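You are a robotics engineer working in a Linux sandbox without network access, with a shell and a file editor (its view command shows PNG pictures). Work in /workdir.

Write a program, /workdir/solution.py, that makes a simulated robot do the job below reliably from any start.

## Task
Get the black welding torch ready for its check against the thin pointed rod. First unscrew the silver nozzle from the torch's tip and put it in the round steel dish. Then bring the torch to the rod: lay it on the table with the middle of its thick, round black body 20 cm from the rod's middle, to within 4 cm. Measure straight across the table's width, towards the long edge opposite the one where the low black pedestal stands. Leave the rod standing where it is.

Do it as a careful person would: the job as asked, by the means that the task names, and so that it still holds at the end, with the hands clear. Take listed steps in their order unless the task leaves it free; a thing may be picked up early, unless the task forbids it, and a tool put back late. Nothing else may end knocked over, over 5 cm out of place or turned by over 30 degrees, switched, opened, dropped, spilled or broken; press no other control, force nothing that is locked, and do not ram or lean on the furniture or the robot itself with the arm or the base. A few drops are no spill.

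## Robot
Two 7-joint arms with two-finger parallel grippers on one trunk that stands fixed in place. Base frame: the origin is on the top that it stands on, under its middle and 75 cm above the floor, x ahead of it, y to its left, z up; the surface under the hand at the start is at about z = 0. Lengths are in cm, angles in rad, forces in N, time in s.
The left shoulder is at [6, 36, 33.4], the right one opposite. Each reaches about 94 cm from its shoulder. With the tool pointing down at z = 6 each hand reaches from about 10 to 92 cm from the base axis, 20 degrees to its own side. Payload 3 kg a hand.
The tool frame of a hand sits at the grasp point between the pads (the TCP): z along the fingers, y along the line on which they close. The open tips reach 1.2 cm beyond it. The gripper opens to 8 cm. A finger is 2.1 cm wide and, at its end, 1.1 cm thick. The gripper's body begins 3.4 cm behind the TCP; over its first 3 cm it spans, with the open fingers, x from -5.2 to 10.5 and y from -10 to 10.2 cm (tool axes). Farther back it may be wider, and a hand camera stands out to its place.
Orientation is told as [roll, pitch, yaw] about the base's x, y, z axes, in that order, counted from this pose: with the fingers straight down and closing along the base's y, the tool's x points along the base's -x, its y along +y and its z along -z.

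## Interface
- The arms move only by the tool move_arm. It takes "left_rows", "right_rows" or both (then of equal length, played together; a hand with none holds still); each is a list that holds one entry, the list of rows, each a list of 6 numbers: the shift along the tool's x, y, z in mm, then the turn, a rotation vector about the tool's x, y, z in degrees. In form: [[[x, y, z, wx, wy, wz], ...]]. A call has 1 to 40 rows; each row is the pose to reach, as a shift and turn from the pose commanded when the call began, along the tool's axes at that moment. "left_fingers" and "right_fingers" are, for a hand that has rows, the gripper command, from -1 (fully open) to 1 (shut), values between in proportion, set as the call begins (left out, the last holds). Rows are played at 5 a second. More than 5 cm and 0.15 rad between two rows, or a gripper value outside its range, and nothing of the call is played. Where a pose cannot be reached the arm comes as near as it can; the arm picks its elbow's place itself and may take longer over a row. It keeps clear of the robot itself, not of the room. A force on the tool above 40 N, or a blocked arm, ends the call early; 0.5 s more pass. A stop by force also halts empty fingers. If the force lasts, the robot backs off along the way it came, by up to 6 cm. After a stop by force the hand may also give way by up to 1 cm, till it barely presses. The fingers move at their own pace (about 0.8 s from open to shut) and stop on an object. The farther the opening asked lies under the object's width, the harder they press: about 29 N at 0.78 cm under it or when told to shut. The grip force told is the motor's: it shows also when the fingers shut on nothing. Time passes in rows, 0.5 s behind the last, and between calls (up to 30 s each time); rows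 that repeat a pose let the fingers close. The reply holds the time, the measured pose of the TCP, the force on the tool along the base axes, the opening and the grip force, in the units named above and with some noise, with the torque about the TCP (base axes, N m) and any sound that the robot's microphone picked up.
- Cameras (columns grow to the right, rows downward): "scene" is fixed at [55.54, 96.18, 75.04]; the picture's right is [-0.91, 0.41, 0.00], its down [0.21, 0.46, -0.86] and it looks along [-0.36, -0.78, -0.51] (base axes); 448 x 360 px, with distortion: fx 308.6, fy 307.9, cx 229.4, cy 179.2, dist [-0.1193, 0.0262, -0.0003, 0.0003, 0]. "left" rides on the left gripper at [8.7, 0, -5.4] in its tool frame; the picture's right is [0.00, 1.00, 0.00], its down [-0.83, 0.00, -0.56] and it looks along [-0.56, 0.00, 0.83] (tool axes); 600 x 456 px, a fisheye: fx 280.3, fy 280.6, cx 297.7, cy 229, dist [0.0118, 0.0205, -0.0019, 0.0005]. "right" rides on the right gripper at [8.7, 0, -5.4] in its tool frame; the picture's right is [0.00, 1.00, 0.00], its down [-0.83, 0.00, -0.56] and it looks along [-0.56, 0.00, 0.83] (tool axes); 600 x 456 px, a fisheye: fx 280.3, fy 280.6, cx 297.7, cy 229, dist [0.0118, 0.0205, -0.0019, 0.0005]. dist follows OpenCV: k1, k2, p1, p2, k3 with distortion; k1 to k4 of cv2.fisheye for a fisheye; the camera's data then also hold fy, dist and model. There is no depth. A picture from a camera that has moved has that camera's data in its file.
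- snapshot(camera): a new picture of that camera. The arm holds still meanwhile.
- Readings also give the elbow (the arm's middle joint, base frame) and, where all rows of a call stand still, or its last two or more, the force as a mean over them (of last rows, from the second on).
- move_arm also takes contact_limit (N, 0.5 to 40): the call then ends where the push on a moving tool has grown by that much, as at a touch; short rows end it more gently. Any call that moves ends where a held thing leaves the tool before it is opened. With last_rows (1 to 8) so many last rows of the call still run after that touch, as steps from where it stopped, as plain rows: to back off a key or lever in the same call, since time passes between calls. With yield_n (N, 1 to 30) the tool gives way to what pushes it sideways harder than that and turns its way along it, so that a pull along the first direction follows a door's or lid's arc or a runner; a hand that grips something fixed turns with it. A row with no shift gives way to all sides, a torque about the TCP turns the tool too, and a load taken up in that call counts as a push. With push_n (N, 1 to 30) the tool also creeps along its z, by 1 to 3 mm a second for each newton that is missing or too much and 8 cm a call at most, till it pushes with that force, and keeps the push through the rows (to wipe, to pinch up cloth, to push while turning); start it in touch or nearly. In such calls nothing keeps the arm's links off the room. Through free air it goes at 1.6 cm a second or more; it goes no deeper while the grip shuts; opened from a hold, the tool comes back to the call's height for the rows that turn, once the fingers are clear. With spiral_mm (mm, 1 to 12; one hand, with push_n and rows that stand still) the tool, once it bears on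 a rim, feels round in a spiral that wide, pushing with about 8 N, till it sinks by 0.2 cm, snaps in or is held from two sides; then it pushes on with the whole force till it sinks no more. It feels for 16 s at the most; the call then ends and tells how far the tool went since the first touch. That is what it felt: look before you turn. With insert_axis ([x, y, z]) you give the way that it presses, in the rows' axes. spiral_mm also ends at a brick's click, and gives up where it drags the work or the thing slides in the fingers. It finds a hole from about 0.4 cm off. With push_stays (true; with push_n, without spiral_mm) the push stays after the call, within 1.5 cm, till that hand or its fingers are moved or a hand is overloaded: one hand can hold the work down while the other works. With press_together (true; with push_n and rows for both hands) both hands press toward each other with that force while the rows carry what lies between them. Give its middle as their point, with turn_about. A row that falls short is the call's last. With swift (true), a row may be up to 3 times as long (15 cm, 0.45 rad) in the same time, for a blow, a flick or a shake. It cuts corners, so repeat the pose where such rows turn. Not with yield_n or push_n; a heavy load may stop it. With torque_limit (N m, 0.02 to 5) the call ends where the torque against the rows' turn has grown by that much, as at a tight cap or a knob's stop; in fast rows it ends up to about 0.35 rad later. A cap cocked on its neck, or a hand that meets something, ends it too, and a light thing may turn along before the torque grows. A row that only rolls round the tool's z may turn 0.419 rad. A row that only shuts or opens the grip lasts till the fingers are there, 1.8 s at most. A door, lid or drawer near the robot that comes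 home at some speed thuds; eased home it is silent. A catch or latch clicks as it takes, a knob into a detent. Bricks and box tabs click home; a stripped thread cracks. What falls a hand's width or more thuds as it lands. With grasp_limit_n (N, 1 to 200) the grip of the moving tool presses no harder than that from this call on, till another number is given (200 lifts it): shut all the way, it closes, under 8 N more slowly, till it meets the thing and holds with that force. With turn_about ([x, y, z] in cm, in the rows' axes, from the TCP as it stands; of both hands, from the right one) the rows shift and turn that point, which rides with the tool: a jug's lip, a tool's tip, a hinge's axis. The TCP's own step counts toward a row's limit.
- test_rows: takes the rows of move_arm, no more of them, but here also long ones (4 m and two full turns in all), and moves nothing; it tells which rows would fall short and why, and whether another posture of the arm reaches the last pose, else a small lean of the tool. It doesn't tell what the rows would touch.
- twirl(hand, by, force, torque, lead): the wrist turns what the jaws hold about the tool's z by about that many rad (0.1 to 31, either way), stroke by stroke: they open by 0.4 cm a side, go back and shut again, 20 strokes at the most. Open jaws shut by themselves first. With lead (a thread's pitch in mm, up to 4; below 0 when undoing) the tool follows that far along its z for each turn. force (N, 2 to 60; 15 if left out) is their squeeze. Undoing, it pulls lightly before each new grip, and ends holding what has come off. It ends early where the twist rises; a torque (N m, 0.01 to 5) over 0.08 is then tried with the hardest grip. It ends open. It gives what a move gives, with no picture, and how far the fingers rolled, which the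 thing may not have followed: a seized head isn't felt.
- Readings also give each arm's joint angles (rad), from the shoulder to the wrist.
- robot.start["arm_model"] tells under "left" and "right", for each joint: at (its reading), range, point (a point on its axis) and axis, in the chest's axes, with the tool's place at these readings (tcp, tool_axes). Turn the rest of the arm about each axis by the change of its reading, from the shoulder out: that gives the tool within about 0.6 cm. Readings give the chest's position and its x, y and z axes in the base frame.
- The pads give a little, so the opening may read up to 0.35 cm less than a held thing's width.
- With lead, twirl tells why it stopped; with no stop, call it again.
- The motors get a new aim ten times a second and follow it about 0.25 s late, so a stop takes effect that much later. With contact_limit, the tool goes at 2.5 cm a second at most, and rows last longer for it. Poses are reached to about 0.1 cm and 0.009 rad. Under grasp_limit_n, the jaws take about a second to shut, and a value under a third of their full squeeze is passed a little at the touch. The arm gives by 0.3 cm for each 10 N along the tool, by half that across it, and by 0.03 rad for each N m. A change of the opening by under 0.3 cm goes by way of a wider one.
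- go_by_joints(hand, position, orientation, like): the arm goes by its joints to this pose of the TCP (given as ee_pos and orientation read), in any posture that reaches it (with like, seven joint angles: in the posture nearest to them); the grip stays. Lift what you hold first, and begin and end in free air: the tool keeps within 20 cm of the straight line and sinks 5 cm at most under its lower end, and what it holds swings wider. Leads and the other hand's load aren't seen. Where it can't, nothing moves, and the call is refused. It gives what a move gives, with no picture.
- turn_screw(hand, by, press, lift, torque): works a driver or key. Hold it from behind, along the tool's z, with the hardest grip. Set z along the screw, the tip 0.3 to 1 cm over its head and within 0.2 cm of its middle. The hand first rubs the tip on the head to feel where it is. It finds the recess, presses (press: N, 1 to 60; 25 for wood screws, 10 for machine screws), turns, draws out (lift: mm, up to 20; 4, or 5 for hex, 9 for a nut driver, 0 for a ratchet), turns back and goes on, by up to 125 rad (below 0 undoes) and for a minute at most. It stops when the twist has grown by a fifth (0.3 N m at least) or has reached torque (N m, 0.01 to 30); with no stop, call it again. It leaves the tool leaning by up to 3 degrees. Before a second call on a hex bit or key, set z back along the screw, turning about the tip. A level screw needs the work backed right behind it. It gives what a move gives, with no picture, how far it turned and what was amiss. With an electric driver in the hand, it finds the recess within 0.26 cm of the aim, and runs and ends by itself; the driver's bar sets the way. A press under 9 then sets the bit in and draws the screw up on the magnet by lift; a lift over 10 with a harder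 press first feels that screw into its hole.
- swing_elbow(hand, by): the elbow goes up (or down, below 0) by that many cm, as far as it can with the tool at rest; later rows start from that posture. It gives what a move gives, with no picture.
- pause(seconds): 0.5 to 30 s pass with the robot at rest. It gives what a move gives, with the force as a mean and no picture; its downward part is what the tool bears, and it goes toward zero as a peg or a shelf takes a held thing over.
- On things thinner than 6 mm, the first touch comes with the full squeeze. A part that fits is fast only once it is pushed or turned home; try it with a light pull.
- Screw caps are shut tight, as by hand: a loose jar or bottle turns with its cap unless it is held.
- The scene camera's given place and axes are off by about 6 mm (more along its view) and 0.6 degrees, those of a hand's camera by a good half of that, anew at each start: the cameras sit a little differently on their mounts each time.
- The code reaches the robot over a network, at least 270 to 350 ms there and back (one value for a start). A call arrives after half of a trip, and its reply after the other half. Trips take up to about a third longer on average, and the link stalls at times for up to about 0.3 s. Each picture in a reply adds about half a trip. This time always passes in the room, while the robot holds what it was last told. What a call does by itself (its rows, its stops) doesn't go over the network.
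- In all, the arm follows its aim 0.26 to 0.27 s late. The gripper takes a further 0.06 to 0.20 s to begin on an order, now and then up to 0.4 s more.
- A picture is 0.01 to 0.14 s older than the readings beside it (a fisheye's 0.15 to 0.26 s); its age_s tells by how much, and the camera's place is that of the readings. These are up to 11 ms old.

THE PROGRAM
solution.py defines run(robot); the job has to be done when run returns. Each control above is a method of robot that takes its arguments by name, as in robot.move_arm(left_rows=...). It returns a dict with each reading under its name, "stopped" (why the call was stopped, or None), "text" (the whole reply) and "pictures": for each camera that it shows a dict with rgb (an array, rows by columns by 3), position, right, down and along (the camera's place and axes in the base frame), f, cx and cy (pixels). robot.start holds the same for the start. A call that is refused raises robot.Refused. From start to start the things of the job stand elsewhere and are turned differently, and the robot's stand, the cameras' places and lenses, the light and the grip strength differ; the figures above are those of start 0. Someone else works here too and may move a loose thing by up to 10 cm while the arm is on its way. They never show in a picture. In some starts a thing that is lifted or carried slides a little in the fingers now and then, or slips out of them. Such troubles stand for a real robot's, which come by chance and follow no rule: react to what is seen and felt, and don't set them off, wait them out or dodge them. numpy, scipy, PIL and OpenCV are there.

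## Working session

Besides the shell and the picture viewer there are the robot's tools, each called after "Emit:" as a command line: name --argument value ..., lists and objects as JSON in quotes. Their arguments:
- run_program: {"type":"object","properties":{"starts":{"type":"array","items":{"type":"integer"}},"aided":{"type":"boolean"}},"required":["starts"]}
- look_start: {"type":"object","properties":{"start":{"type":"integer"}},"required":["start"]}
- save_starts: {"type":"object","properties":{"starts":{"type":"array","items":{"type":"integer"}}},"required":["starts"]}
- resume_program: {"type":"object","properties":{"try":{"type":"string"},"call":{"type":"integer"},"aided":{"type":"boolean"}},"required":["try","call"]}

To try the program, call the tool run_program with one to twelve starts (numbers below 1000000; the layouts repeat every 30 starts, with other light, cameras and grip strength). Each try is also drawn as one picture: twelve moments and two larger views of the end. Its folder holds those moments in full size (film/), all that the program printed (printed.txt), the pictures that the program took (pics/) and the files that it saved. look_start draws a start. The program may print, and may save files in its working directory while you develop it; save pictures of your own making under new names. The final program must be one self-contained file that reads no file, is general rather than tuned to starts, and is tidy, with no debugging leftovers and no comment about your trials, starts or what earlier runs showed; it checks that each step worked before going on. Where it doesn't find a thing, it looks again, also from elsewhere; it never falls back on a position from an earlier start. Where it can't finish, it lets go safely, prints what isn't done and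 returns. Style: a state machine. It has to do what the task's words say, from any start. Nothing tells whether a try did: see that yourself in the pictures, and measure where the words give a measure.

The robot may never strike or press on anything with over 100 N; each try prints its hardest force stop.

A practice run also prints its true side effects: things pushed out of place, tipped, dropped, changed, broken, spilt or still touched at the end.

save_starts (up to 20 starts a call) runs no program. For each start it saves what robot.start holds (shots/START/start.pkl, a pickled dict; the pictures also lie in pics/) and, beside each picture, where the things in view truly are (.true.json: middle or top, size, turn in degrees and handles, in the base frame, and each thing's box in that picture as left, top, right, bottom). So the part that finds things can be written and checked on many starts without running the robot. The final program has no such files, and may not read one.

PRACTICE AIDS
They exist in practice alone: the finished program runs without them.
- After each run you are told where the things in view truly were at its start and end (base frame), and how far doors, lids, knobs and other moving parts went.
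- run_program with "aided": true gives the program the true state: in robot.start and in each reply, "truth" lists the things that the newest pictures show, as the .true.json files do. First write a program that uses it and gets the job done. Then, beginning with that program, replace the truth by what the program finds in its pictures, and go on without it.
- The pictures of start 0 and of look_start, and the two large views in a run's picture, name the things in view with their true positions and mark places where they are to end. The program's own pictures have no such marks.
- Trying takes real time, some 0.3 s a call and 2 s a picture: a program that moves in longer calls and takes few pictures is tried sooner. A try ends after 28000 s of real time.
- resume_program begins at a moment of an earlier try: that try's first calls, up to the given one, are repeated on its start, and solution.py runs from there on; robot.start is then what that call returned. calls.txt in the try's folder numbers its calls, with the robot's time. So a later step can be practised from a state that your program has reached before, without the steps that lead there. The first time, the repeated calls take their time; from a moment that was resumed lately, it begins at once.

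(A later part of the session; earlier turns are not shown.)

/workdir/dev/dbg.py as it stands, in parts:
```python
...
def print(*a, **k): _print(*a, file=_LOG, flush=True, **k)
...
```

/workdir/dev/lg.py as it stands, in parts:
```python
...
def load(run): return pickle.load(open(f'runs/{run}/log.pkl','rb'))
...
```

```bash
cd /workdir && sed -n '/== lay_torch/,$p' runs/082_start528/log.txt | grep -v "reach " | cut -c1-200 | head -70; echo; sed -n '/== lay_torch/,$p' runs/082_start575/log.txt | grep -v "reach " | cut -c1-200
```

```text
== lay_torch call 126 t 280.6
    carry [[41.2, -24.6, 22.1, 1.1, 1.6], [15.8, -14.4, 24.5, 1.5, 1.5], [21.5, -2.0, 10.2, 1.5, 1.8]] [11.91 -3.64  4.9   1.21  1.76  1.42  0.01] score -9.16 227
    test every row is i h
    lifted [ -0.3   0.  -12.1] [ 0.03 -0.01 -0.03] 3.6
    carried [ -0.2  -0.5 -12.4] [-0.01 -0.77  0.  ] 3.6
    stop 132 move_arm stopped in row 26 (right hand): the force on the tool changed by as much as was asked; the
    touched [1.78 0.56 2.21] [-0.3 -0.5 -9.9] 3.6
      bear [-0.3 -0.5 -9.9] [15.96  3.    5.89]
      bear [ 1.3  2.5 -3. ] [16.01  3.05  5.81]
    back off right [0.0, 0.0, 0.0, 0.0]
    test right hand wou (row 1: the arm would meet the other arm; short by 6.0 cm and 0.0 rad;
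    test every row is i h
== check call 139 t 332.9
      TRUE welding torch [19.7  3.4  5.5] -60.0 84
    sight [13.93 -3.9   4.9   1.25  1.76  1.43  0.  ] 0.63 moved [ 2.02 -0.27  0.    0.04]
      fit [30.2 -3.6  0. ] 0.87 0.41
    check [13.93 -3.9   4.9   1.25  1.76  1.43  0.  ] [30.   -3.32  0.  ] 4.0
== take_torch call 142 t 332.9
    sight [14.16 -3.76  4.9   1.27  1.76  1.43  0.  ] 0.61 moved [0.22 0.14 0.   0.02]
    sight [14.01 -3.79  4.9   1.27  1.76  1.43  0.  ] 0.64 moved [-0.15 -0.02  0.    0.  ]
    at nut [-0.12  0.05 -0.06] [0.5 0.  0.5]
    shut [ 1.59  2.4  -0.16] 5.73 35.1
Trouble: the right hand missed the torch's nut
== recover call 149 t 352.1
    back off right [2.3, 1.4, 2.0, 2.1]
    test every row is i h
== survey call 153 t 365.8
      TRUE welding torch [20.   4.4  3.8] -59.0 92
      fit [30.2 -3.6  0. ] 0.81 0.27
      fit [38.31 33.93  0.  ] 0.66 0.16
      fit [14.3  -2.79  4.9   1.25  1.76  1.42  0.  ] 0.48 0.23
      rolls [0.44 0.29 0.27 0.34 0.3  0.29]
== take_torch call 162 t 378.4
    REFUSED 165 go_by_joints it found no way there; nothing moved
    REFUSED 166 go_by_joints it found no way there; nothing moved
    sight [14.51 -2.67  4.9   1.26  1.76  1.12  0.3 ] 0.6 moved [0.21 0.05 0.   0.01]
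    sight [14.38 -2.75  4.9   1.26  1.76  1.12  0.3 ] 0.52 moved [-0.13 -0.08  0.   -0.  ]
    at nut [ 0.05  0.08 -0.04] [ 0.2 -0.1  0.8]
    shut [ 0.72  2.69 -1.22] 3.61 35.2
== lay_torch call 172 t 403.6
    carry [[19.0, -3.7, 10.5, 1.4, 1.8], [15.4, -3.3, 10.5, 1.1, 1.7], [18.8, -3.9, 8.4, 1.3, 1.8]] [11.87 -4.23  4.9   1.28  1.78  1.12 -0.  ] score -6.35 194
    test every row is i h
    lifted [  0.   -0.3 -13.5] [ 0.12 -0.7  -0.16] 3.61
    carried [  0.6   0.2 -11.8] [ 0.02 -0.73 -0.  ] 3.61
    stop 176 move_arm stopped in row 30 (right hand): the force on the tool changed by as much as was asked; the
    touched [-0.02  0.06  0.26] [  0.2   1.4 -11.4] 3.61
      bear [  0.2   1.4 -11.4] [13.67  2.03  3.8 ]
    back off right [0.5, 0.5, 0.6, 0.6]
    test right hand wou (row 1: the arm would meet the other arm; short by 5.0 cm and 0.0 rad;
    test every row is i h
== check call 182 t 443.0
      TRUE welding torch [17.3  3.3  4.6] -58.0 82
    sight [12.11 -4.12  4.9   1.27  1.78  1.12  0.  ] 0.62 moved [ 0.24  0.11  0.   -0.01]
      fit [30.2 -3.6  0. ] 0.89 0.32
    check [12.11 -4.12  4.9   1.27  1.78  1.12  0.  ] [30.02 -3.34  0.  ] 2.18

== lay_torch call 123 t 268.6
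    carry [[47.5, -3.7, 10.5, 1.4, 0.1], [41.3, -29.0, 10.5, 0.6, 1.2], [18.4, 2.6, 8.4, -1.1, 1.7]] [11.99  3.06  4.9  -1.21  1.75  1.42  0.05] score -12.43 117
    test every row is i h
    lifted [  0.9   0.8 -12.7] [ 0.03  0.02 -0.02] 3.66
    carried [ -0.2   0.3 -12.7] [-0.01 -0.66 -0.08] 3.66
    stop 129 move_arm stopped in row 30 (right hand): the force on the tool changed by as much as was asked; the
    touched [-0.03  0.18 -0.15] [ -1.   -0.8 -11.9] 3.66
      bear [ -1.   -0.8 -11.9] [14.23 -2.85  3.59]
      bear [1.9 1.1 2.6] [14.18 -2.87  3.53]
    back off right [0.2, 0.2, 0.3, 0.5]
    test right hand wou (row 1: the arm would meet the robot's body; short by 1.9 cm and 0.0 r
    test right hand wou (row 1: the arm would meet the robot's body; short by 4.9 cm and 0.0 r
    test every row is i h
== check call 137 t 322.8
      TRUE welding torch [12.  -6.   3.8] 159.0 92
    sight [12.31  3.35  4.9  -1.22  1.75  1.47  0.  ] 0.55 moved [ 0.32  0.29  0.   -0.01]
      fit [29.   1.6  0. ] 0.75 0.29
    check [12.31  3.35  4.9  -1.22  1.75  1.47  0.  ] [29.51  2.3   0.  ] 3.05
```

```bash
cd /workdir && python3 - <<'EOF'
import pickle,numpy as np
np.set_printoptions(precision=2,suppress=True,linewidth=200)
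L=pickle.load(open('runs/082_start518/log.pkl','rb'))
for n,name,r in L['calls']:
    if 130<=n<=136: print(n,name,r['clock'],*[np.array(r['right_'+k]) for k in ('ee_pos','orientation','force','moment','joint angles','gripper_width','grip_force')])
EOF
sed -n '/== meet/,/== unscrew/p' runs/082_start519/log.txt | grep -v "reach \|bear" | cut -c1-170
```

```text
131 move_arm 305.1 [ 47.94 -18.82  16.67] [ 0.02 -1.01  1.52] [  0.4   0.1 -11.6] [-0.03 -0.03  0.02] [-0.68  0.15  0.79  2.55  1.33  0.93 -2.53] 3.61 36.6
132 move_arm 314.0 [24.21  0.61  8.75] [-0.    0.58  0.8 ] [  0.    0.2 -12.4] [ 0.58 -0.56  0.  ] [0.96 0.35 0.1  2.29 0.12 1.07 0.17] 3.57 34.4
133 move_arm 315.9 [18.39 -1.65  8.54] [-0.    0.71  0.89] [-0.5 -0.3 -1.5] [-0.02  0.04  0.03] [1.02 0.34 0.12 2.34 0.14 1.16 0.16] 0.01 26.7
134 pause 318.3 [18.46 -1.62  8.55] [0.   0.71 0.89] [-0.1  0.4  0.5] [-0.03  0.02  0.01] [1.02 0.34 0.12 2.34 0.14 1.16 0.16] 0.01 25.4
135 move_arm 320.6 [18.46 -1.62  8.55] [0.   0.71 0.89] [-0.7  0.2  0.2] [0.   0.01 0.  ] [1.02 0.34 0.12 2.34 0.14 1.16 0.16] 2.38 0.1
== meet_nozzle call 25 t 68.8
      TRUE welding torch [ 51.4 -19.6  14.8] -9.0 42
      TRUE gas nozzle [ 53.1 -19.9  31.1] -9.0 42
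    nozzle [ 53.32 -20.16  31.01] [ 0.67 -0.12  0.73] prior [ 52.91 -19.82  31.31] [ 0.64 -0.11  0.76] 0.76
      pull -0.2 [-0.06 -0.02 -0.01] 1.86
== loosen call 37 t 91.5
      pull 4.7 [-0.06  0.01  0.1 ] 1.89
      stroke 0 0.0 [0.19 0.11 0.12 0.1  0.12] 7.0 23.9
      pull 3.2 [-0.12  0.   -0.04] 1.88
      stroke 1 -0.15 [0.07] 8.0 24.2
      pull 2.0 [-0.03 -0.03  0.3 ] 1.92
      stroke 2 0.0 [0.06 0.11 0.12 0.13 0.18] 5.8 23.8
      pull -2.9 [-0.19  0.15  0.4 ] 1.9
      stroke 3 0.15 [0.08] 6.8 24.4
      pull 0.5 [ 0.02 -0.02  0.23] 1.9
      stroke 4 0.0 [0.15 0.07 0.17 0.03 0.01] 4.8 23.9
      pull -1.7 [-0.01  0.06 -0.02] 1.88
Trouble: the left hand does not feel the nozzle
== recover call 72 t 161.4
    back off left [2.1, 4.9, 44.7, 12.2]
    test every row is i h
    back off right [1.5, 3.6, 18.9, 122.0]
    test every row is i h
== survey call 80 t 187.0
      fit [29.  14.6  0. ] 0.85 0.24
      fit [60.3   2.41  0.  ] 0.66 0.15
      fit [ 47.93 -19.24   6.65   1.63   0.     1.42   0.  ] 0.61 0.2
== take_torch call 89 t 201.8
    sight [ 48.09 -19.23   6.65   1.91   0.     1.42   0.  ] 0.69 moved [0.16 0.01 0.   0.28]
    sight [ 48.03 -18.9    6.65   1.58   0.     1.42   0.  ] 0.62 moved [-0.06  0.33  0.   -0.05]
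    at nut [ 0.16 -0.12  0.06] [ 0.1 -3.2  3.3]
    shut [-1.71  3.87 -4.46] 3.65 24.0
== stand_torch call 97 t 226.7
    carry [[48.0, -19.5, 10.5, 1.6, 0.0], [47.9, -19.6, 10.5, 1.7, 0.0], [48.9, -18.8, 10.2, 1.6, 0.0]] [ 48.   -19.     6.65   1.56   0.     1.42   0.  ] score -1.68 309
    test every row is i h
    lifted [  1.    0.8 -13.2] [-0.02 -0.04  0.02] 3.65
    carried [ -0.6   0.9 -11.7] [-0.02 -0.02  0.06] 3.65
    stop 101 move_arm stopped in row 15 (right hand): the force on the tool changed by as much as was asked; the
    touched [0.03 0.01 0.09] [ -0.5  -0.9 -13.3] 3.65
== meet_nozzle call 103 t 248.6
    nozzle [ 53.48 -20.34  31.22] [ 0.67 -0.13  0.73] prior [ 52.89 -19.78  31.31] [ 0.64 -0.1   0.76] 0.78
      pull 0.5 [ 0.02 -0.03  0.02] 1.87
== loosen call 114 t 270.6
      pull 2.1 [-0.02  0.04  0.01] 1.92
      stroke 5 0.0 [ 0.03 -0.02  0.   -0.02  0.04] 4.6 24.0
      pull 1.0 [-0.04  0.17 -0.02] 1.92
== unscrew call 123 t 286.7
```

```bash
cd /workdir && ls && wc -l src/*.py && cat build.py && cat /tmp/ed.py
```

```text
build.py
dev
dump.py
mont.py
pics
runs
shots
solution.py
src
start0
v
  146 src/a_base.py
   88 src/b_body.py
  354 src/c_see.py
  320 src/d_move.py
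  458 src/e_job.py
 1366 total
import sys,re,glob
s=''.join(open(f).read() for f in sorted(glob.glob('src/*.py')))
if 'final' in sys.argv: s=''.join(l for l in s.splitlines(True) if not l.strip().startswith('DBG('))
else: s+=open('dev/dbg.py').read()
for a in sys.argv[1:]:
    if a.endswith('.py'): s+='\n'+open(a).read()
open('solution.py','w').write(s); compile(s,'solution.py','exec'); print(len(s.splitlines()),'lines')
def sub(f,a,b,n=1):
    f='/workdir/'+f; s=open(f).read(); assert s.count(a)>=1,(f,a); open(f,'w').write(s.replace(a,b,n))
def cut(f,a,b,new):
    f='/workdir/'+f; s=open(f).read(); i=s.index(a); j=s.index(b,i+1); open(f,'w').write(s[:i]+new+s[j:])
A,B,C,D,E,G='src/a_base.py','src/b_body.py','src/c_see.py','src/d_move.py','src/e_job.py','dev/dbg.py'
```

```bash
cd /workdir && cat src/a_base.py src/b_body.py
```

```text
"""Unscrew the welding torch's nozzle, put it in the dish and lay the torch down by the rod.

The right hand takes the torch by the nut at the root of its neck and stands it on its flange. The left hand
unscrews the nozzle and lays it in the dish. The right hand then lays the torch down at its distance from the rod.
After any trouble both hands are freed, everything is looked at anew, and the job goes on from what is seen.

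Lengths are in cm, angles in rad, forces in N, all in the base frame unless said otherwise.
A pose is a pair (position, rotation matrix).
"""
import re
from contextlib import suppress

import cv2
import numpy as np
from scipy.spatial.transform import Rotation

X, Y, Z = np.eye(3)
FLAT = np.array([1.0, 1.0, 0.0])
HANDS = ("left", "right")
OTHER = {"left": "right", "right": "left"}
TOOL_DOWN = np.diag([-1.0, 1.0, -1.0])

# The things of the job. The torch's frame sits in the nut at the root of its neck,
# with z along the neck (away from the body) and x towards the side that the neck bends to.
TABLE_HALF_WIDTH, TABLE_HALF_LENGTH = 38.0, 58.0
ROD_HEIGHT, GOAL_DISTANCE, GOAL_TOLERANCE = 13.7, 20.0, 4.0
DISH_RADIUS, DISH_RIM, DISH_FLOOR_RADIUS, DISH_FLOOR = 7.4, 4.2, 6.3, 1.4
NUT_WIDTH, NOZZLE_WIDTH, NOZZLE_LENGTH = 3.63, 1.9, 5.2
BODY_MIDDLE, BODY_RADIUS = np.array([0.0, 0.0, -6.4]), 4.9
FLANGE_DEPTH = 13.05
BEND = np.array([0.0, 0.0, 12.5])
NOZZLE_AXIS = np.array([np.sin(0.71), 0.0, np.cos(0.71)])
NOZZLE_MIDDLE = BEND + 7.6 * NOZZLE_AXIS
LYING_TILT, LYING_ROLL, ROLLED_OVER = 1.76, 1.42, (1.95, 2.5)


class Trouble(Exception):
    """A step did not work."""


class NoWay(Trouble):
    """No free way was found, and nothing has moved."""


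# ---------------------------------------------------------------- geometry

def unit(v):
    v = np.asarray(v, float)
    return v / np.linalg.norm(v, axis=-1, keepdims=True)


def turn(vector):
    return Rotation.from_rotvec(vector).as_matrix()


def turn_between(a, b):
    """The rotation vector, in a's axes, that takes the axes a to the axes b."""
    return Rotation.from_matrix(a.T @ b).as_rotvec()


def axes(z, x):
    """The axes with this z, and x as near to the given one as can be."""
    z = unit(z)
    x = unit(x - z * np.dot(x, z))
    return np.column_stack([x, np.cross(z, x), z])


def level(angle):
    return np.stack([np.cos(angle), np.sin(angle), np.zeros_like(angle)], -1)


def compose(a, b):
    return a[0] + a[1] @ b[0], a[1] @ b[1]


def inverse(pose):
    return -pose[1].T @ pose[0], pose[1].T


def shifted(pose, shift):
    return pose[0] + shift, pose[1]


def steps(poses, length, angle):
    """The poses along a path, after its first, no farther apart than length and angle."""
    out = []
    for (p, a), (q, b) in zip(poses, poses[1:]):
        w = turn_between(a, b)
        n = max(1, int(np.ceil(max(np.linalg.norm(q - p) / length, np.linalg.norm(w) / angle))))
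        out += [(p + (q - p) * k / n, a @ turn(w * k / n)) for k in range(1, n + 1)]
    return out


def torch_at(stance):
    """The torch's pose from a stance.

    A stance holds the body's x, y and z, the neck's heading and its tilt from upright, the roll of the bend
    as the torch is taken up, and the lean by which hand and torch are then rolled on together.
    """
    angles = np.stack([stance[..., 3], stance[..., 4], stance[..., 5] + stance[..., 6] + np.pi], -1)
    rotation = Rotation.from_euler("ZYZ", angles.reshape(-1, 3)).as_matrix().reshape(*stance.shape[:-1], 3, 3)
    return stance[..., :3] - rotation @ BODY_MIDDLE, rotation


def stance_of(x=0.0, y=0.0, z=0.0, heading=0.0, tilt=0.0, roll=0.0, lean=0.0):
    return np.stack(np.broadcast_arrays(x, y, z, heading, tilt, roll, lean), -1).astype(float)


def resting_tilt(roll):
    """The neck's tilt when the torch lies on its body and on its bend or, rolled over farther, on its tip."""
    return LYING_TILT + 0.23 * np.minimum(np.cos(roll) - np.cos(LYING_ROLL), 0.08)


def lying(x, y, heading, roll):
    """The stance of the torch as it lies on the table."""
    return stance_of(x, y, BODY_RADIUS, heading, resting_tilt(roll), roll)


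def standing(x, y, heading, roll):
    """The stance of the torch as it stands on its flange."""
    return stance_of(x, y, FLANGE_DEPTH + BODY_MIDDLE[2], heading, 0.0, roll)


def leaned(stance, lean):
    """The same pose of the torch, for a hand that takes it rolled by lean about its neck."""
    return stance + stance_of(roll=-lean, lean=lean)


def is_standing(stance):
    return stance[4] < LYING_TILT / 2


def at_rest(stance):
    """The stance in which the torch comes to rest from this one."""
    x, y, _, heading, _, roll, lean = stance
    return (standing if is_standing(stance) else lying)(x, y, heading, roll + lean)


def climb(score, start, step):
    """The parameters near start with the best score; score rates a whole array of parameter rows."""
    best, rng = np.array(start, float), np.random.default_rng(0)
    for scale in (1, 1, 0.6, 0.4, 0.25, 0.15):
        trials = best + np.vstack([np.zeros(len(best)), rng.normal(size=(250, len(best)))]) * np.multiply(step, scale)
        scores = score(trials)
        best = trials[np.argsort(scores)[-4:]].mean(0)
    return best, scores.max()


# ---------------------------------------------------------------- the robot's shape

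# Spheres (x, y, z, radius) round the hand with its camera and wrist, in the tool frame, and round the torch.
HAND_SHAPE = np.array([[0, y, -6.8, 3.6] for y in (-6.8, -3.4, 0, 3.4, 6.8)] + [
    [-2.5, 0, -6.5, 3], [8, 0, -6, 3.2], [0, 3.2, -1.3, 2.5], [0, -3.2, -1.3, 2.5],
    [0, 0, -14, 5.5], [0, 0, -21, 6], [0, 0, -28, 6]])
TORCH_SHAPE = np.array([[0, 0, -10.6, 5.2], [*BODY_MIDDLE, BODY_RADIUS]] + [[0, 0, z, 1.2] for z in (3, 5.4, 7.8, 10.2)]
                       + [[*(BEND + d * NOZZLE_AXIS), 1.2] for d in (0, 2.4, 4.8, 7.2, 9.4)])
# Capsules (end, end, radius) round the trunk: the leaning mast with its foot and plate, and the arms' columns and feet.
LEFT_FOOT = np.array([6.0, 36.0, 0.0])
TRUNK = [((0, 0, 0), (0, 0, 3.5), 4.9), ((-1, 0, 10), (-25, 0, 120), 1.8), ((-9.5, 0, 10), (-9.5, 0, 11), 2.9)] + [
    part for side in (1, -1) for part in (((6, 1.5 * side, 9.3), (-9, 1.5 * side, 9.3), 1.8),
                                          ((6, 36 * side, 0), (6, 36 * side, 33), 7.2),
                                          ((3, 36 * side, 2), (-3, 36 * side, 2), 7.5),
                                          ((6.5, 28.3 * side, 0), (-6, 31 * side, 0), 2.7),
                                          ((6.5, 28.6 * side, 0), (6, 30.5 * side, 15), 3.0))]
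# The robot keeps its hand and wrist about this far from the axes of the other arm.
SHY_SHAPE = np.array([[0, -6.8, -6.8, 15], [0, 6.8, -6.8, 15], [0, 0, -21, 23]])
TIGHTEST_ELBOW = 2.88


def put(pose, shape):
    """A shape's spheres at one pose or at many."""
    centres = pose[0][..., None, :] + shape[:, :3] @ np.swapaxes(pose[1], -1, -2)
    return np.concatenate([centres, np.broadcast_to(shape[:, 3:], centres[..., :1].shape)], -1)


def gaps(spheres, capsules):
    """For each sphere, the room between it and the nearest capsule."""
    room = np.full(spheres.shape[:-1], np.inf)
    for a, b, radius in capsules:
        offset, along = spheres[..., :3] - a, np.subtract(b, a)
        offset -= np.clip(offset @ along / (along @ along + 1e-9), 0, 1)[..., None] * along
        room = np.minimum(room, np.sqrt(np.einsum("...i,...i", offset, offset)) - radius)
    return room - spheres[..., 3]


def as_capsules(spheres):
    return [(s[:3], s[:3], s[3]) for s in spheres]


class Chain:
    """An arm's kinematics, for many postures at once."""

    def __init__(self, model, chest):
        self.home, self.limits = np.array(model["at"]), np.array(model["range"])
        self.limits[3, 1] = min(self.limits[3, 1], TIGHTEST_ELBOW)
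        self.points, self.hinges = np.array(model["point"]) + chest, unit(model["axis"])
        self.tool = np.array(model["tcp"]) + chest, Rotation.from_matrix(np.array(model["tool_axes"]).T).as_matrix()

    def forward(self, q):
        rotation, shift, points, hinges = np.tile(np.eye(3), (len(q), 1, 1)), np.zeros((len(q), 3)), [], []
        for j, (point, hinge) in enumerate(zip(self.points, self.hinges)):
            points.append(rotation @ point + shift)
            hinges.append(rotation @ hinge)
            joint = turn(np.outer(q[:, j] - self.home[j], hinge))
            shift = shift + np.einsum("nij,nj->ni", rotation, point - joint @ point)
            rotation = rotation @ joint
        return rotation @ self.tool[0] + shift, rotation @ self.tool[1], np.stack(points, 1), np.stack(hinges, 1)

    def solve(self, pose, q, rounds=30):
        """Postures near q that reach the pose, and how far each is from a joint's limit (below 0: it falls short)."""
        low, high = self.limits.T
        for k in range(rounds):
            position, rotation, points, hinges = self.forward(q)
            error = np.hstack([(pose[0] - position) / 30,
                               Rotation.from_matrix(pose[1] @ rotation.transpose(0, 2, 1)).as_rotvec()])
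            jacobian_t = np.concatenate([np.cross(hinges, (position[:, None] - points) / 30), hinges], 2)
            jacobian = jacobian_t.transpose(0, 2, 1)
            relief = -0.3 * ((2 * q - low - high) / (high - low)) ** 5 * (k < rounds - 2)
            wanted = error[..., None] - jacobian @ relief[..., None]
            move = (jacobian_t @ np.linalg.solve(jacobian @ jacobian_t + 0.002 * np.eye(6), wanted))[..., 0] + relief
            q = np.clip(q + move * np.minimum(1, 0.4 / (abs(move).max(1, keepdims=True) + 1e-9)), low, high)
        miss = np.linalg.norm(error, axis=1)
        return q, np.where(miss < 0.01, np.minimum(q - low, high - q).min(1), -miss)

    def shape(self, q):
        """Spheres round the arm and its hand, for each posture."""
        position, rotation, points, _ = self.forward(q)
        links = [points[:, a] + (points[:, a + 1] - points[:, a]) * t for a in (1, 3) for t in np.linspace(0, 1, 6)]
        links = np.dstack([np.stack(links, 1), np.full((len(q), len(links)), 6.8)])
        return np.hstack([links, put((position, rotation), HAND_SHAPE)])

    def room(self, q, capsules):
        """The room between the capsules and the forearm with its hand, for each posture."""
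        return gaps(self.shape(q)[:, 6:], capsules).min(1)
```

```bash
cd /workdir && cat src/c_see.py
```

```text
# ---------------------------------------------------------------- seeing

class View:
    """A picture that can be asked for its light and colour at points in the room; unseen points give NaN."""

    def __init__(self, picture, hidden=()):
        self.picture, self.eye = picture, np.array(picture["position"], float)
        self.axes = np.array([picture["right"], picture["down"], picture["along"]], float)
        rgb = cv2.GaussianBlur(picture["rgb"].astype(np.float32), (0, 0), 0.7)
        red, green, blue = np.log(rgb + 10).transpose(2, 0, 1)
        self.layers = {"light": np.log(rgb.mean(2) + 10), "green": green - (red + blue) / 2, "warm": red - blue}
        greenish = np.maximum(self.layers["green"] - np.quantile(self.layers["green"], 0.3), 0)
        self.layers["dull"] = 5 * greenish - self.layers["light"]
        blind = np.zeros(red.shape, np.uint8)
        if picture["model"] == "fisheye":
            rows, columns = np.indices(blind.shape)
            blind[np.hypot(columns - picture["cx"], rows - picture["cy"]) > 1.1 * picture["f"]] = 1
        for *centre, radius in hidden:
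            distance, pixel = np.linalg.norm(centre - self.eye), self.project(np.array(centre))
            if distance > 1.5 * radius and pixel[0] > -1e3:
                cv2.circle(blind, tuple(int(v) for v in pixel), int(picture["f"] * radius / distance), 1, -1)
        for layer in self.layers.values():
            layer[blind > 0] = np.nan

    def project(self, points):
        x, y, z = np.moveaxis((points - self.eye) @ self.axes.T, -1, 0)
        k, r = self.picture["dist"], np.hypot(x, y) + 1e-9
        angle = np.arctan2(r, z)
        if self.picture["model"] == "fisheye":
            s, widest = angle ** 2, 1.5
            scale = angle * (1 + s * (k[0] + s * (k[1] + s * (k[2] + s * k[3])))) / r
        else:
            s, widest = np.tan(np.minimum(angle, 1.0)) ** 2, 1.0
            scale = np.sqrt(s) * (1 + s * (k[0] + s * (k[1] + s * k[4]))) / r
        pixel = np.stack([self.picture["f"] * x * scale + self.picture["cx"],
                          self.picture["fy"] * y * scale + self.picture["cy"]], -1)
        return np.where(angle[..., None] < widest, pixel, -1e4)

    def at(self, layer, points):
        return self.sample(self.layers[layer], points)

    def sample(self, image, points):
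        pixels = self.project(points).astype(np.float32)
        shape = pixels.shape[:-1]
        pixels = pixels.reshape(shape[0], -1, 2)
        return cv2.remap(image, pixels, None, cv2.INTER_LINEAR, borderValue=np.nan).reshape(shape)


def soft(contrast, full):
    """A contrast as a vote between -1 and 1; what is not seen does not vote."""
    return np.nan_to_num(np.tanh(contrast / full))


def grid(centre, half, step):
    """Points on the table's plane, in rows along x and columns along y."""
    x, y = (np.arange(-h, h + step / 2, step) for h in np.broadcast_to(half, 2))
    return np.dstack([*np.meshgrid(x, y, indexing="ij"), np.zeros((len(x), len(y)))]) + np.asarray(centre) * FLAT


def peaks(score, points, count, apart):
    """The best places in a map of scores, with their scores."""
    score, found = score.copy(), []
    for _ in range(count):
        best = np.unravel_index(score.argmax(), score.shape)
        found.append((points[best], score[best]))
        score[np.linalg.norm(points - points[best], axis=-1) < apart] = -np.inf
    return found


class Table:
    """The table top: its middle, and the level direction across it that leads away from the pedestal."""

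    def __init__(self, middle, across):
        self.middle, self.across, self.along = middle, across, np.cross(Z, across)

    def inside(self, points):
        """How far points lie within the table's edge."""
        offset = points - self.middle
        return np.minimum(TABLE_HALF_WIDTH - abs(offset @ self.across), TABLE_HALF_LENGTH - abs(offset @ self.along))

    def points(self, step):
        x, y, _ = np.moveaxis(grid(np.zeros(3), (TABLE_HALF_WIDTH, TABLE_HALF_LENGTH), step), -1, 0)
        return self.middle + x[..., None] * self.across + y[..., None] * self.along


def find_table(views):
    """Fit the top's rectangle against the green floor, then look for the dark pedestal beyond its long edges."""
    points = grid(20 * X, 110, 1.0)
    floors, lights = [], []
    for view in views:
        green, light = view.at("green", points), view.at("light", points)
        seen = np.clip(green[np.isfinite(green)] * 400 + 100, 0, 255).astype(np.uint8)
        split = (cv2.threshold(seen, 0, 255, cv2.THRESH_OTSU)[0] - 100) / 400
        floors.append(np.tanh((green - split) / 0.03))
        lights.append(light - np.median(light[green > split]))
    floor = np.nan_to_num(np.fmax.reduce(floors)).astype(np.float32)
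    x, y, _ = np.moveaxis(grid(np.zeros(3), 80, 1.0), -1, 0)
    best = (-np.inf, None, None)
    for angle in np.arange(0, np.pi, np.pi / 180):
        u, v = x * np.cos(angle) + y * np.sin(angle), y * np.cos(angle) - x * np.sin(angle)
        beyond = np.maximum(abs(u) - TABLE_HALF_WIDTH, abs(v) - TABLE_HALF_LENGTH)
        band = (np.clip(beyond, -1, 1) * np.clip(6 - abs(beyond), 0, 1)).astype(np.float32)
        middle, score = peaks(cv2.filter2D(floor, -1, band / abs(band).sum()), points, 1, 1)[0]
        best = max(best, (score, middle, angle), key=lambda fit: fit[0])
    score, middle, angle = best
    u, v = ((points - middle) @ level(angle + k) for k in (0, np.pi / 2))
    dark = sum(cv2.erode(((light < -0.8) & (floor < 0.5)).astype(np.uint8), np.ones((7, 7))).astype(float)
               for light, floor in zip(lights, floors))
    ahead, behind = (dark[(abs(side * u - TABLE_HALF_WIDTH - 22) < 22) & (abs(v) < TABLE_HALF_LENGTH)].sum()
                     for side in (1, -1))
    DBG('table', round(float(score), 2), ahead, behind)
    if score < 0.4 or max(ahead, behind) < 2 * min(ahead, behind) + 30:
        return None
    return Table(middle, level(angle) * (-1 if ahead > behind else 1))


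def find_rod(views, points):
    """The foot of a thin dark upright line that the views agree on; points is a grid with steps of 0.4."""
    def votes(view, feet, full):
        line = feet[..., None, :] + np.linspace(2, ROD_HEIGHT - 1, 8)[:, None] * Z
        sight = line - view.eye
        side = unit(np.cross(Z, sight)) * np.maximum(0.8, np.linalg.norm(sight, axis=-1, keepdims=True) / 90)
        flanks = np.minimum(view.at("light", line + side), view.at("light", line - side))
        return soft(flanks - view.at("light", line), full).mean(-1).astype(np.float32)

    maps = [cv2.GaussianBlur(cv2.dilate(votes(view, points, 0.2).clip(0) ** 2, np.ones((3, 3))), (0, 0), 1.0) ** 0.5
            for view in views]
    foot = best_fit(peaks(np.mean(maps, 0), points, 2, 6), 0.35, 1.15)
    if foot is None:
        return None
    near_views = [view for view in views if view.picture["model"] == "fisheye"]
    return climb(lambda feet: sum(votes(view, feet, 1.0) for view in near_views), foot, FLAT * 0.3)[0]


def best_fit(fits, least, lead):
    """The best of these fits, if its score is high enough and far enough ahead of the next one's."""
    (_, second), (best, score) = sorted(fits, key=lambda fit: fit[1])[-2:]
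    DBG('  fit', best, score, second)
    return best if score > least and score > lead * second else None


def clear_spots(points, radius, capsules):
    """Those of the points round which a ball of this radius keeps off the capsules."""
    spots = points.reshape(-1, 3)
    return spots[gaps(np.column_stack([spots, np.full(len(spots), radius)]), capsules) > 0]


def find_dish(views, points, step):
    """The middle of a bright round rim that the views agree on; points is a grid with this step."""
    around = level(np.arange(0, 2 * np.pi, np.pi / 18))

    def score(middles, reach):
        rim = [(middles[:, None] + around * DISH_RADIUS + Z * DISH_RIM, -around[None])]
        return np.mean([edge_votes(view, "light", rim, reach, 0.25).mean(1) for view in views], 0)

    spots = clear_spots(points, DISH_RADIUS - 2, TRUNK)
    return best_fit([climb(lambda trials: score(trials, 0.4), spot, FLAT * 0.5)
                     for spot, _ in peaks(score(spots, 1.3 * step), spots, 3, 8)], 0.35, 1.3)


# The black part's outline: height along the torch's z, radius, and the radius's slope.
OUTLINE = np.array([[z, 0.9, 0] for z in np.arange(1.8, 10.5, 1.2)] + [
    [0.6, 1.8, 0], [-0.8, 1.8, 0], [-2.2, 2.85, -0.4], [-3.0, 3.5, -1.0], [-3.5, 3.95, -0.8], [-4.0, 4.3, -0.6],
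    [-4.5, 4.55, -0.4], [-5.5, 4.85, -0.15], [-6.5, 4.9, 0], [-8.3, 4.5, 0.2], [-9.2, 4.25, 0.3]])
BENT_OUTLINE = [[d, 0.9, 0] for d in (2.0, 2.8, 3.6)]
SILVER_RINGS = ((9.6, 4.2), (11.3, 4.6))
BRASS_RING = (4.2, 5.1)
NOZZLE_OUTLINE = [[d, 1.0, 0] for d in (5.6, 6.4, 7.2, 8.0, 8.8)]
LOOSE_OUTLINE = [[d, 1.0, 0] for d in np.linspace(-2, 2, 5)]
NOZZLE_PLACE = 2.9
PAD_CORNER = (1.0, 4.85, -0.52)


def sideways(eye, origin, axis):
    """For axes through origins: the eye's height along them, its distance from them, and the way to it and across."""
    height = ((eye - origin) * axis).sum(-1, keepdims=True)
    toward = eye - origin - height * axis
    return height, np.linalg.norm(toward, axis=-1, keepdims=True), unit(toward), np.cross(axis, unit(toward))


def contour(eye, origin, axis, profile):
    """Where a turned shape's outline lies as seen from the eye, and the outward normals there."""
    height, radius, slope = np.tile(np.asarray(profile, float), (2, 1)).T[..., None]
    origin, axis = origin[:, None], axis[:, None]
    eye_height, distance, toward, across = sideways(eye, origin, axis)
    cosine = np.clip((radius - slope * (height - eye_height)) / distance, -1, 1)
    radial = cosine * toward + np.sqrt(1 - cosine ** 2) * np.repeat([[1], [-1]], len(profile), 0) * across
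    return origin + height * axis + radius * radial, unit(radial - slope * axis)


def facing(eye, origin, axis, height, radius):
    """Three points on the eye's side of a ring, and the axis at each."""
    _, _, toward, across = sideways(eye, origin[:, None], axis[:, None])
    angle = np.array([[-0.6], [0.0], [0.6]])
    points = (origin + height * axis)[:, None] + radius * (np.cos(angle) * toward + np.sin(angle) * across)
    return points, np.broadcast_to(axis[:, None], points.shape)


def edge_votes(view, layer, parts, reach, full):
    """For each edge point of the parts, the vote that the layer rises along its normal."""
    points, normals = (np.concatenate(column, 1) for column in zip(*parts))
    return soft(view.at(layer, points + normals * reach) - view.at(layer, points - normals * reach), full)


def brass_votes(view, bend, tip, reach):
    """The votes that the brass ring behind the nozzle begins and ends where it should."""
    (low, normal), (high, _) = (facing(view.eye, bend, tip, d, 1.0) for d in BRASS_RING)
    return edge_votes(view, "warm", [(low, normal), (high, -normal)], min(reach, 0.4), 0.5)


def torch_score(view, poses, reach):
    """How well the view shows the torch at each of these poses: black outline, silver rings and brass ring."""
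    origin, rotation = poses
    neck, bend, tip = rotation[..., 2], origin + rotation @ BEND, rotation @ NOZZLE_AXIS
    parts = [contour(view.eye, origin, neck, OUTLINE), contour(view.eye, bend, tip, BENT_OUTLINE)]
    parts += [facing(view.eye, origin, -neck, depth, radius) for depth, radius in SILVER_RINGS]
    return np.hstack([edge_votes(view, "light", parts, reach, 0.3), brass_votes(view, bend, tip, reach)]).mean(1)


def fit_torch(views, stance, reaches):
    """The stance, near the given one, at which the views show the torch at rest; and its score."""
    for reach in reaches:
        stance, score = climb(lambda trials: np.mean([torch_score(view, torch_at(trials), reach) for view in views], 0),
                              stance, stance_of(1, 1, heading=0.4 if is_standing(stance) else 0.07) * reach)
    return stance, score


def find_torch(views, points):
    """The stance of the lying or standing torch: a dark ball with a thin dark neck running out of it."""
    around, spots = level(np.arange(0, 2 * np.pi, np.pi / 8)), clear_spots(points, BODY_RADIUS - 1, TRUNK)
    total = 0
    for view in views:
        middle = spots[:, None] + Z * BODY_RADIUS
        sight = unit(middle - view.eye)
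        right = unit(np.cross(sight, view.axes[1]))
        rays = around[:, :1] * right + around[:, 1:2] * np.cross(sight, right)
        total = total + soft(view.at("light", middle + rays * 5.8) - view.at("light", middle + rays * 3.6), 0.4).mean(-1)
    fits = []
    for middle, _ in peaks(total, spots, 3, 8):
        near, headings = np.linspace(-2.4, 2.4, 5), np.arange(0, 2 * np.pi, 0.08)
        x, y, heading = (part.ravel() for part in np.meshgrid(middle[0] + near, middle[1] + near, headings))
        kinds = lying(x, y, heading, LYING_ROLL), lying(x, y, heading, -LYING_ROLL), standing(x, y, heading, LYING_ROLL)
        rough = [trials[sum(torch_score(view, torch_at(trials), 0.8) for view in views).argmax()] for trials in kinds]
        fits.append(max((fit_torch(views, stance, (0.8, 0.45)) for stance in rough), key=lambda fit: fit[1]))
    stance = best_fit(fits, 0.3, 1.0)
    if stance is None or is_standing(stance):
        return stance
    fits = [fit_torch(views, lying(*stance[[0, 1, 3]], side * roll), (0.8, 0.45, 0.3))
            for side in (1, -1) for roll in (LYING_ROLL, *ROLLED_OVER)]
    DBG('  rolls', np.array([score for _, score in fits]))
    return max(fits, key=lambda fit: fit[1] - 0.08 * abs(fit[0][5]))[0]


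def find_nozzle(views, spots):
    """The middle and axis of the loose nozzle at one of the spots on the table: a short bright bar that is not green."""
    def score(trials, reach):
        middle, axis = trials[:, :3], level(trials[:, 3])
        ends = axis[:, None] * [[1], [-1]]
        faces = middle[:, None] + ends * NOZZLE_LENGTH / 2, ends
        votes = [edge_votes(view, "dull", [contour(view.eye, middle, axis, LOOSE_OUTLINE), faces], reach, 0.4)
                 for view in views]
        return np.sort(np.mean(votes, 0), 1) @ np.linspace(2, 0, 12) / 12

    around = level(np.arange(0, 2 * np.pi, np.pi / 6))
    outer, inner = (spots[:, None] + radius * around for radius in (3.2, 0.5))
    blobs = sum(soft(view.at("dull", outer) - view.at("dull", inner), 0.4).mean(1) for view in views)
    fits = []
    for spot, _ in peaks(blobs, spots, 12, 3):
        trials = bars(grid(spot, 1.2, 0.6).reshape(-1, 3) + Z * spot[2])
        fits.append(climb(lambda trials: score(trials, 0.5), trials[score(trials, 0.7).argmax()], [0.3, 0.3, 0, 0.15]))
    best = max(fits, key=lambda fit: fit[1])
    best = best_fit([best] + [fit for fit in fits if np.linalg.norm((fit[0] - best[0])[:2]) > 3] + [(None, 0)], 0.36, 1.25)
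    return None if best is None else (best[:3], level(best[3]))


def bars(middles):
    """Rows of x, y, z and heading: each of the middles with every heading."""
    return np.array([[*middle, heading] for middle in middles for heading in np.arange(0, np.pi, 0.15)])


def find_nozzle_in_dish(views, dish):
    """The middle and axis of the nozzle in the dish: a streaky bluish bar on the plain floor, beside the copper tips."""
    floor = grid(dish, 4, 0.35).reshape(-1, 3) + Z * (DISH_FLOOR + 1)
    trials = bars(floor[np.linalg.norm((floor - dish) * FLAT, axis=1) < 4.1])
    along, across, _ = grid(np.zeros(3), (2.2, 0.7), 0.45).reshape(-1, 3).T[..., None]
    points = trials[:, None, :3] + along * level(trials[:, 3:]) + across * level(trials[:, 3:] + np.pi / 2)
    cues = []
    for view in views:
        plain, light = view.at("warm", floor[None]), view.layers["light"]
        if unit(view.eye - dish)[2] > 0.8 and np.isfinite(plain).mean() > 0.9:
            warm = view.layers["warm"] - np.nanmedian(plain)
            slope = np.hypot(cv2.Sobel(light, -1, 1, 0), cv2.Sobel(light, -1, 0, 1))
            streaks = cv2.GaussianBlur(np.tanh(0.6 * slope), (0, 0), 1)
            steel = np.minimum(streaks + np.clip(-5 * warm, 0, 1), 1) * (cv2.dilate(warm, np.ones((3, 3))) < 0.15)
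            cues.append(np.nan_to_num(view.sample(steel, points)))
    if not cues:
        return None
    scores = np.sort(np.mean(cues, 0), 1) @ np.linspace(2, 0, len(along)) / len(along)
    best = trials[scores.argmax()]
    DBG('  in dish', best, scores.max(), len(cues))
    return (best[:3], level(best[3])) if scores.max() > 0.47 else None


def fit_nozzle(views, pose):
    """The pose, near the given one, at which the views show the standing torch's neck and nozzle; and its score."""
    def varied(change):
        rotation = turn(change[..., 3:]) @ pose[1]
        return pose[0] + change[..., :3], rotation

    def score(view, poses, reach):
        origin, rotation = poses
        bend, tip = origin + rotation @ BEND, rotation @ NOZZLE_AXIS
        black = [contour(view.eye, origin, rotation[..., 2], OUTLINE[2:8]), contour(view.eye, bend, tip, BENT_OUTLINE)]
        silver = [contour(view.eye, bend, tip, NOZZLE_OUTLINE)]
        return np.hstack([edge_votes(view, "light", black, reach, 0.3), brass_votes(view, bend, tip, reach),
                          abs(edge_votes(view, "light", silver, min(reach, 0.2), 0.3))]).mean(1)

    change = np.zeros(6)
    for reach in (0.9, 0.5, 0.25, 0.12):
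        change, best = climb(lambda trials: np.mean([score(view, varied(trials), reach) for view in views], 0)
                             - 0.01 * ((trials / [1, 1, 0.5, 0.1, 0.1, 0.3]) ** 2).sum(1),
                             change, np.array([0.6, 0.6, 0.4, 0.05, 0.05, 0.2]) * reach)
    return varied(change), best


def free_places(view, dish):
    """The best places for the nozzle beside the copper tips in the dish, as (middle, axis, share of copper there)."""
    floor = grid(dish, DISH_FLOOR_RADIUS, 0.15) + Z * (DISH_FLOOR + 0.35)
    floor = floor[None, np.linalg.norm((floor - dish) * FLAT, axis=-1) < DISH_FLOOR_RADIUS - 0.5]
    warm = view.at("warm", floor)[0]
    copper = np.nan_to_num(np.clip((warm - np.nanmedian(warm) - 0.15) / 0.3, 0, 1))
    outward = level(np.arange(0, 2 * np.pi, np.pi / 36))
    out, beside = ((floor[0] - dish) @ way.T for way in (outward, np.cross(Z, outward)))
    weights = np.exp(-((out - NOZZLE_PLACE) / 1.5) ** 2 - (beside / (0.7 * NOZZLE_LENGTH)) ** 4)
    share = copper @ weights / weights.sum(0)
    DBG('copper', copper.sum(), share.min(), share.max())
    return [(dish + way * NOZZLE_PLACE, np.cross(Z, way), -free) for way, free in peaks(-share, outward, 6, 0.4)]


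def mounting_error(picture, tool):
    """How far a hand's camera sits from its given place, in the tool's axes, judged by the edges of the open pads."""
    view, (x, y, z) = View(picture), PAD_CORNER
    edges = [(x, y, z + d) for d in (0.1, 0.4, 0.7, 1.0, 1.3)] + [(x - d, y, z) for d in (0.15, 0.5, 0.85, 1.2, 1.5)]
    points = np.vstack([edges, np.multiply(edges, [1, -1, 1])])
    outward = np.sign(points) * Y
    error = np.zeros(3)
    for reach in (0.3, 0.12, 0.06):
        error, score = climb(lambda trials: edge_votes(view, "light", [(
            tool[0] + (points - trials[:, None]) @ tool[1].T, (outward @ tool[1].T)[None])], reach, 1.0).mean(1),
            error, np.ones(3) * reach)
    DBG('mount', error, round(float(score), 2))
    return error if score > 0.3 else np.zeros(3)
```

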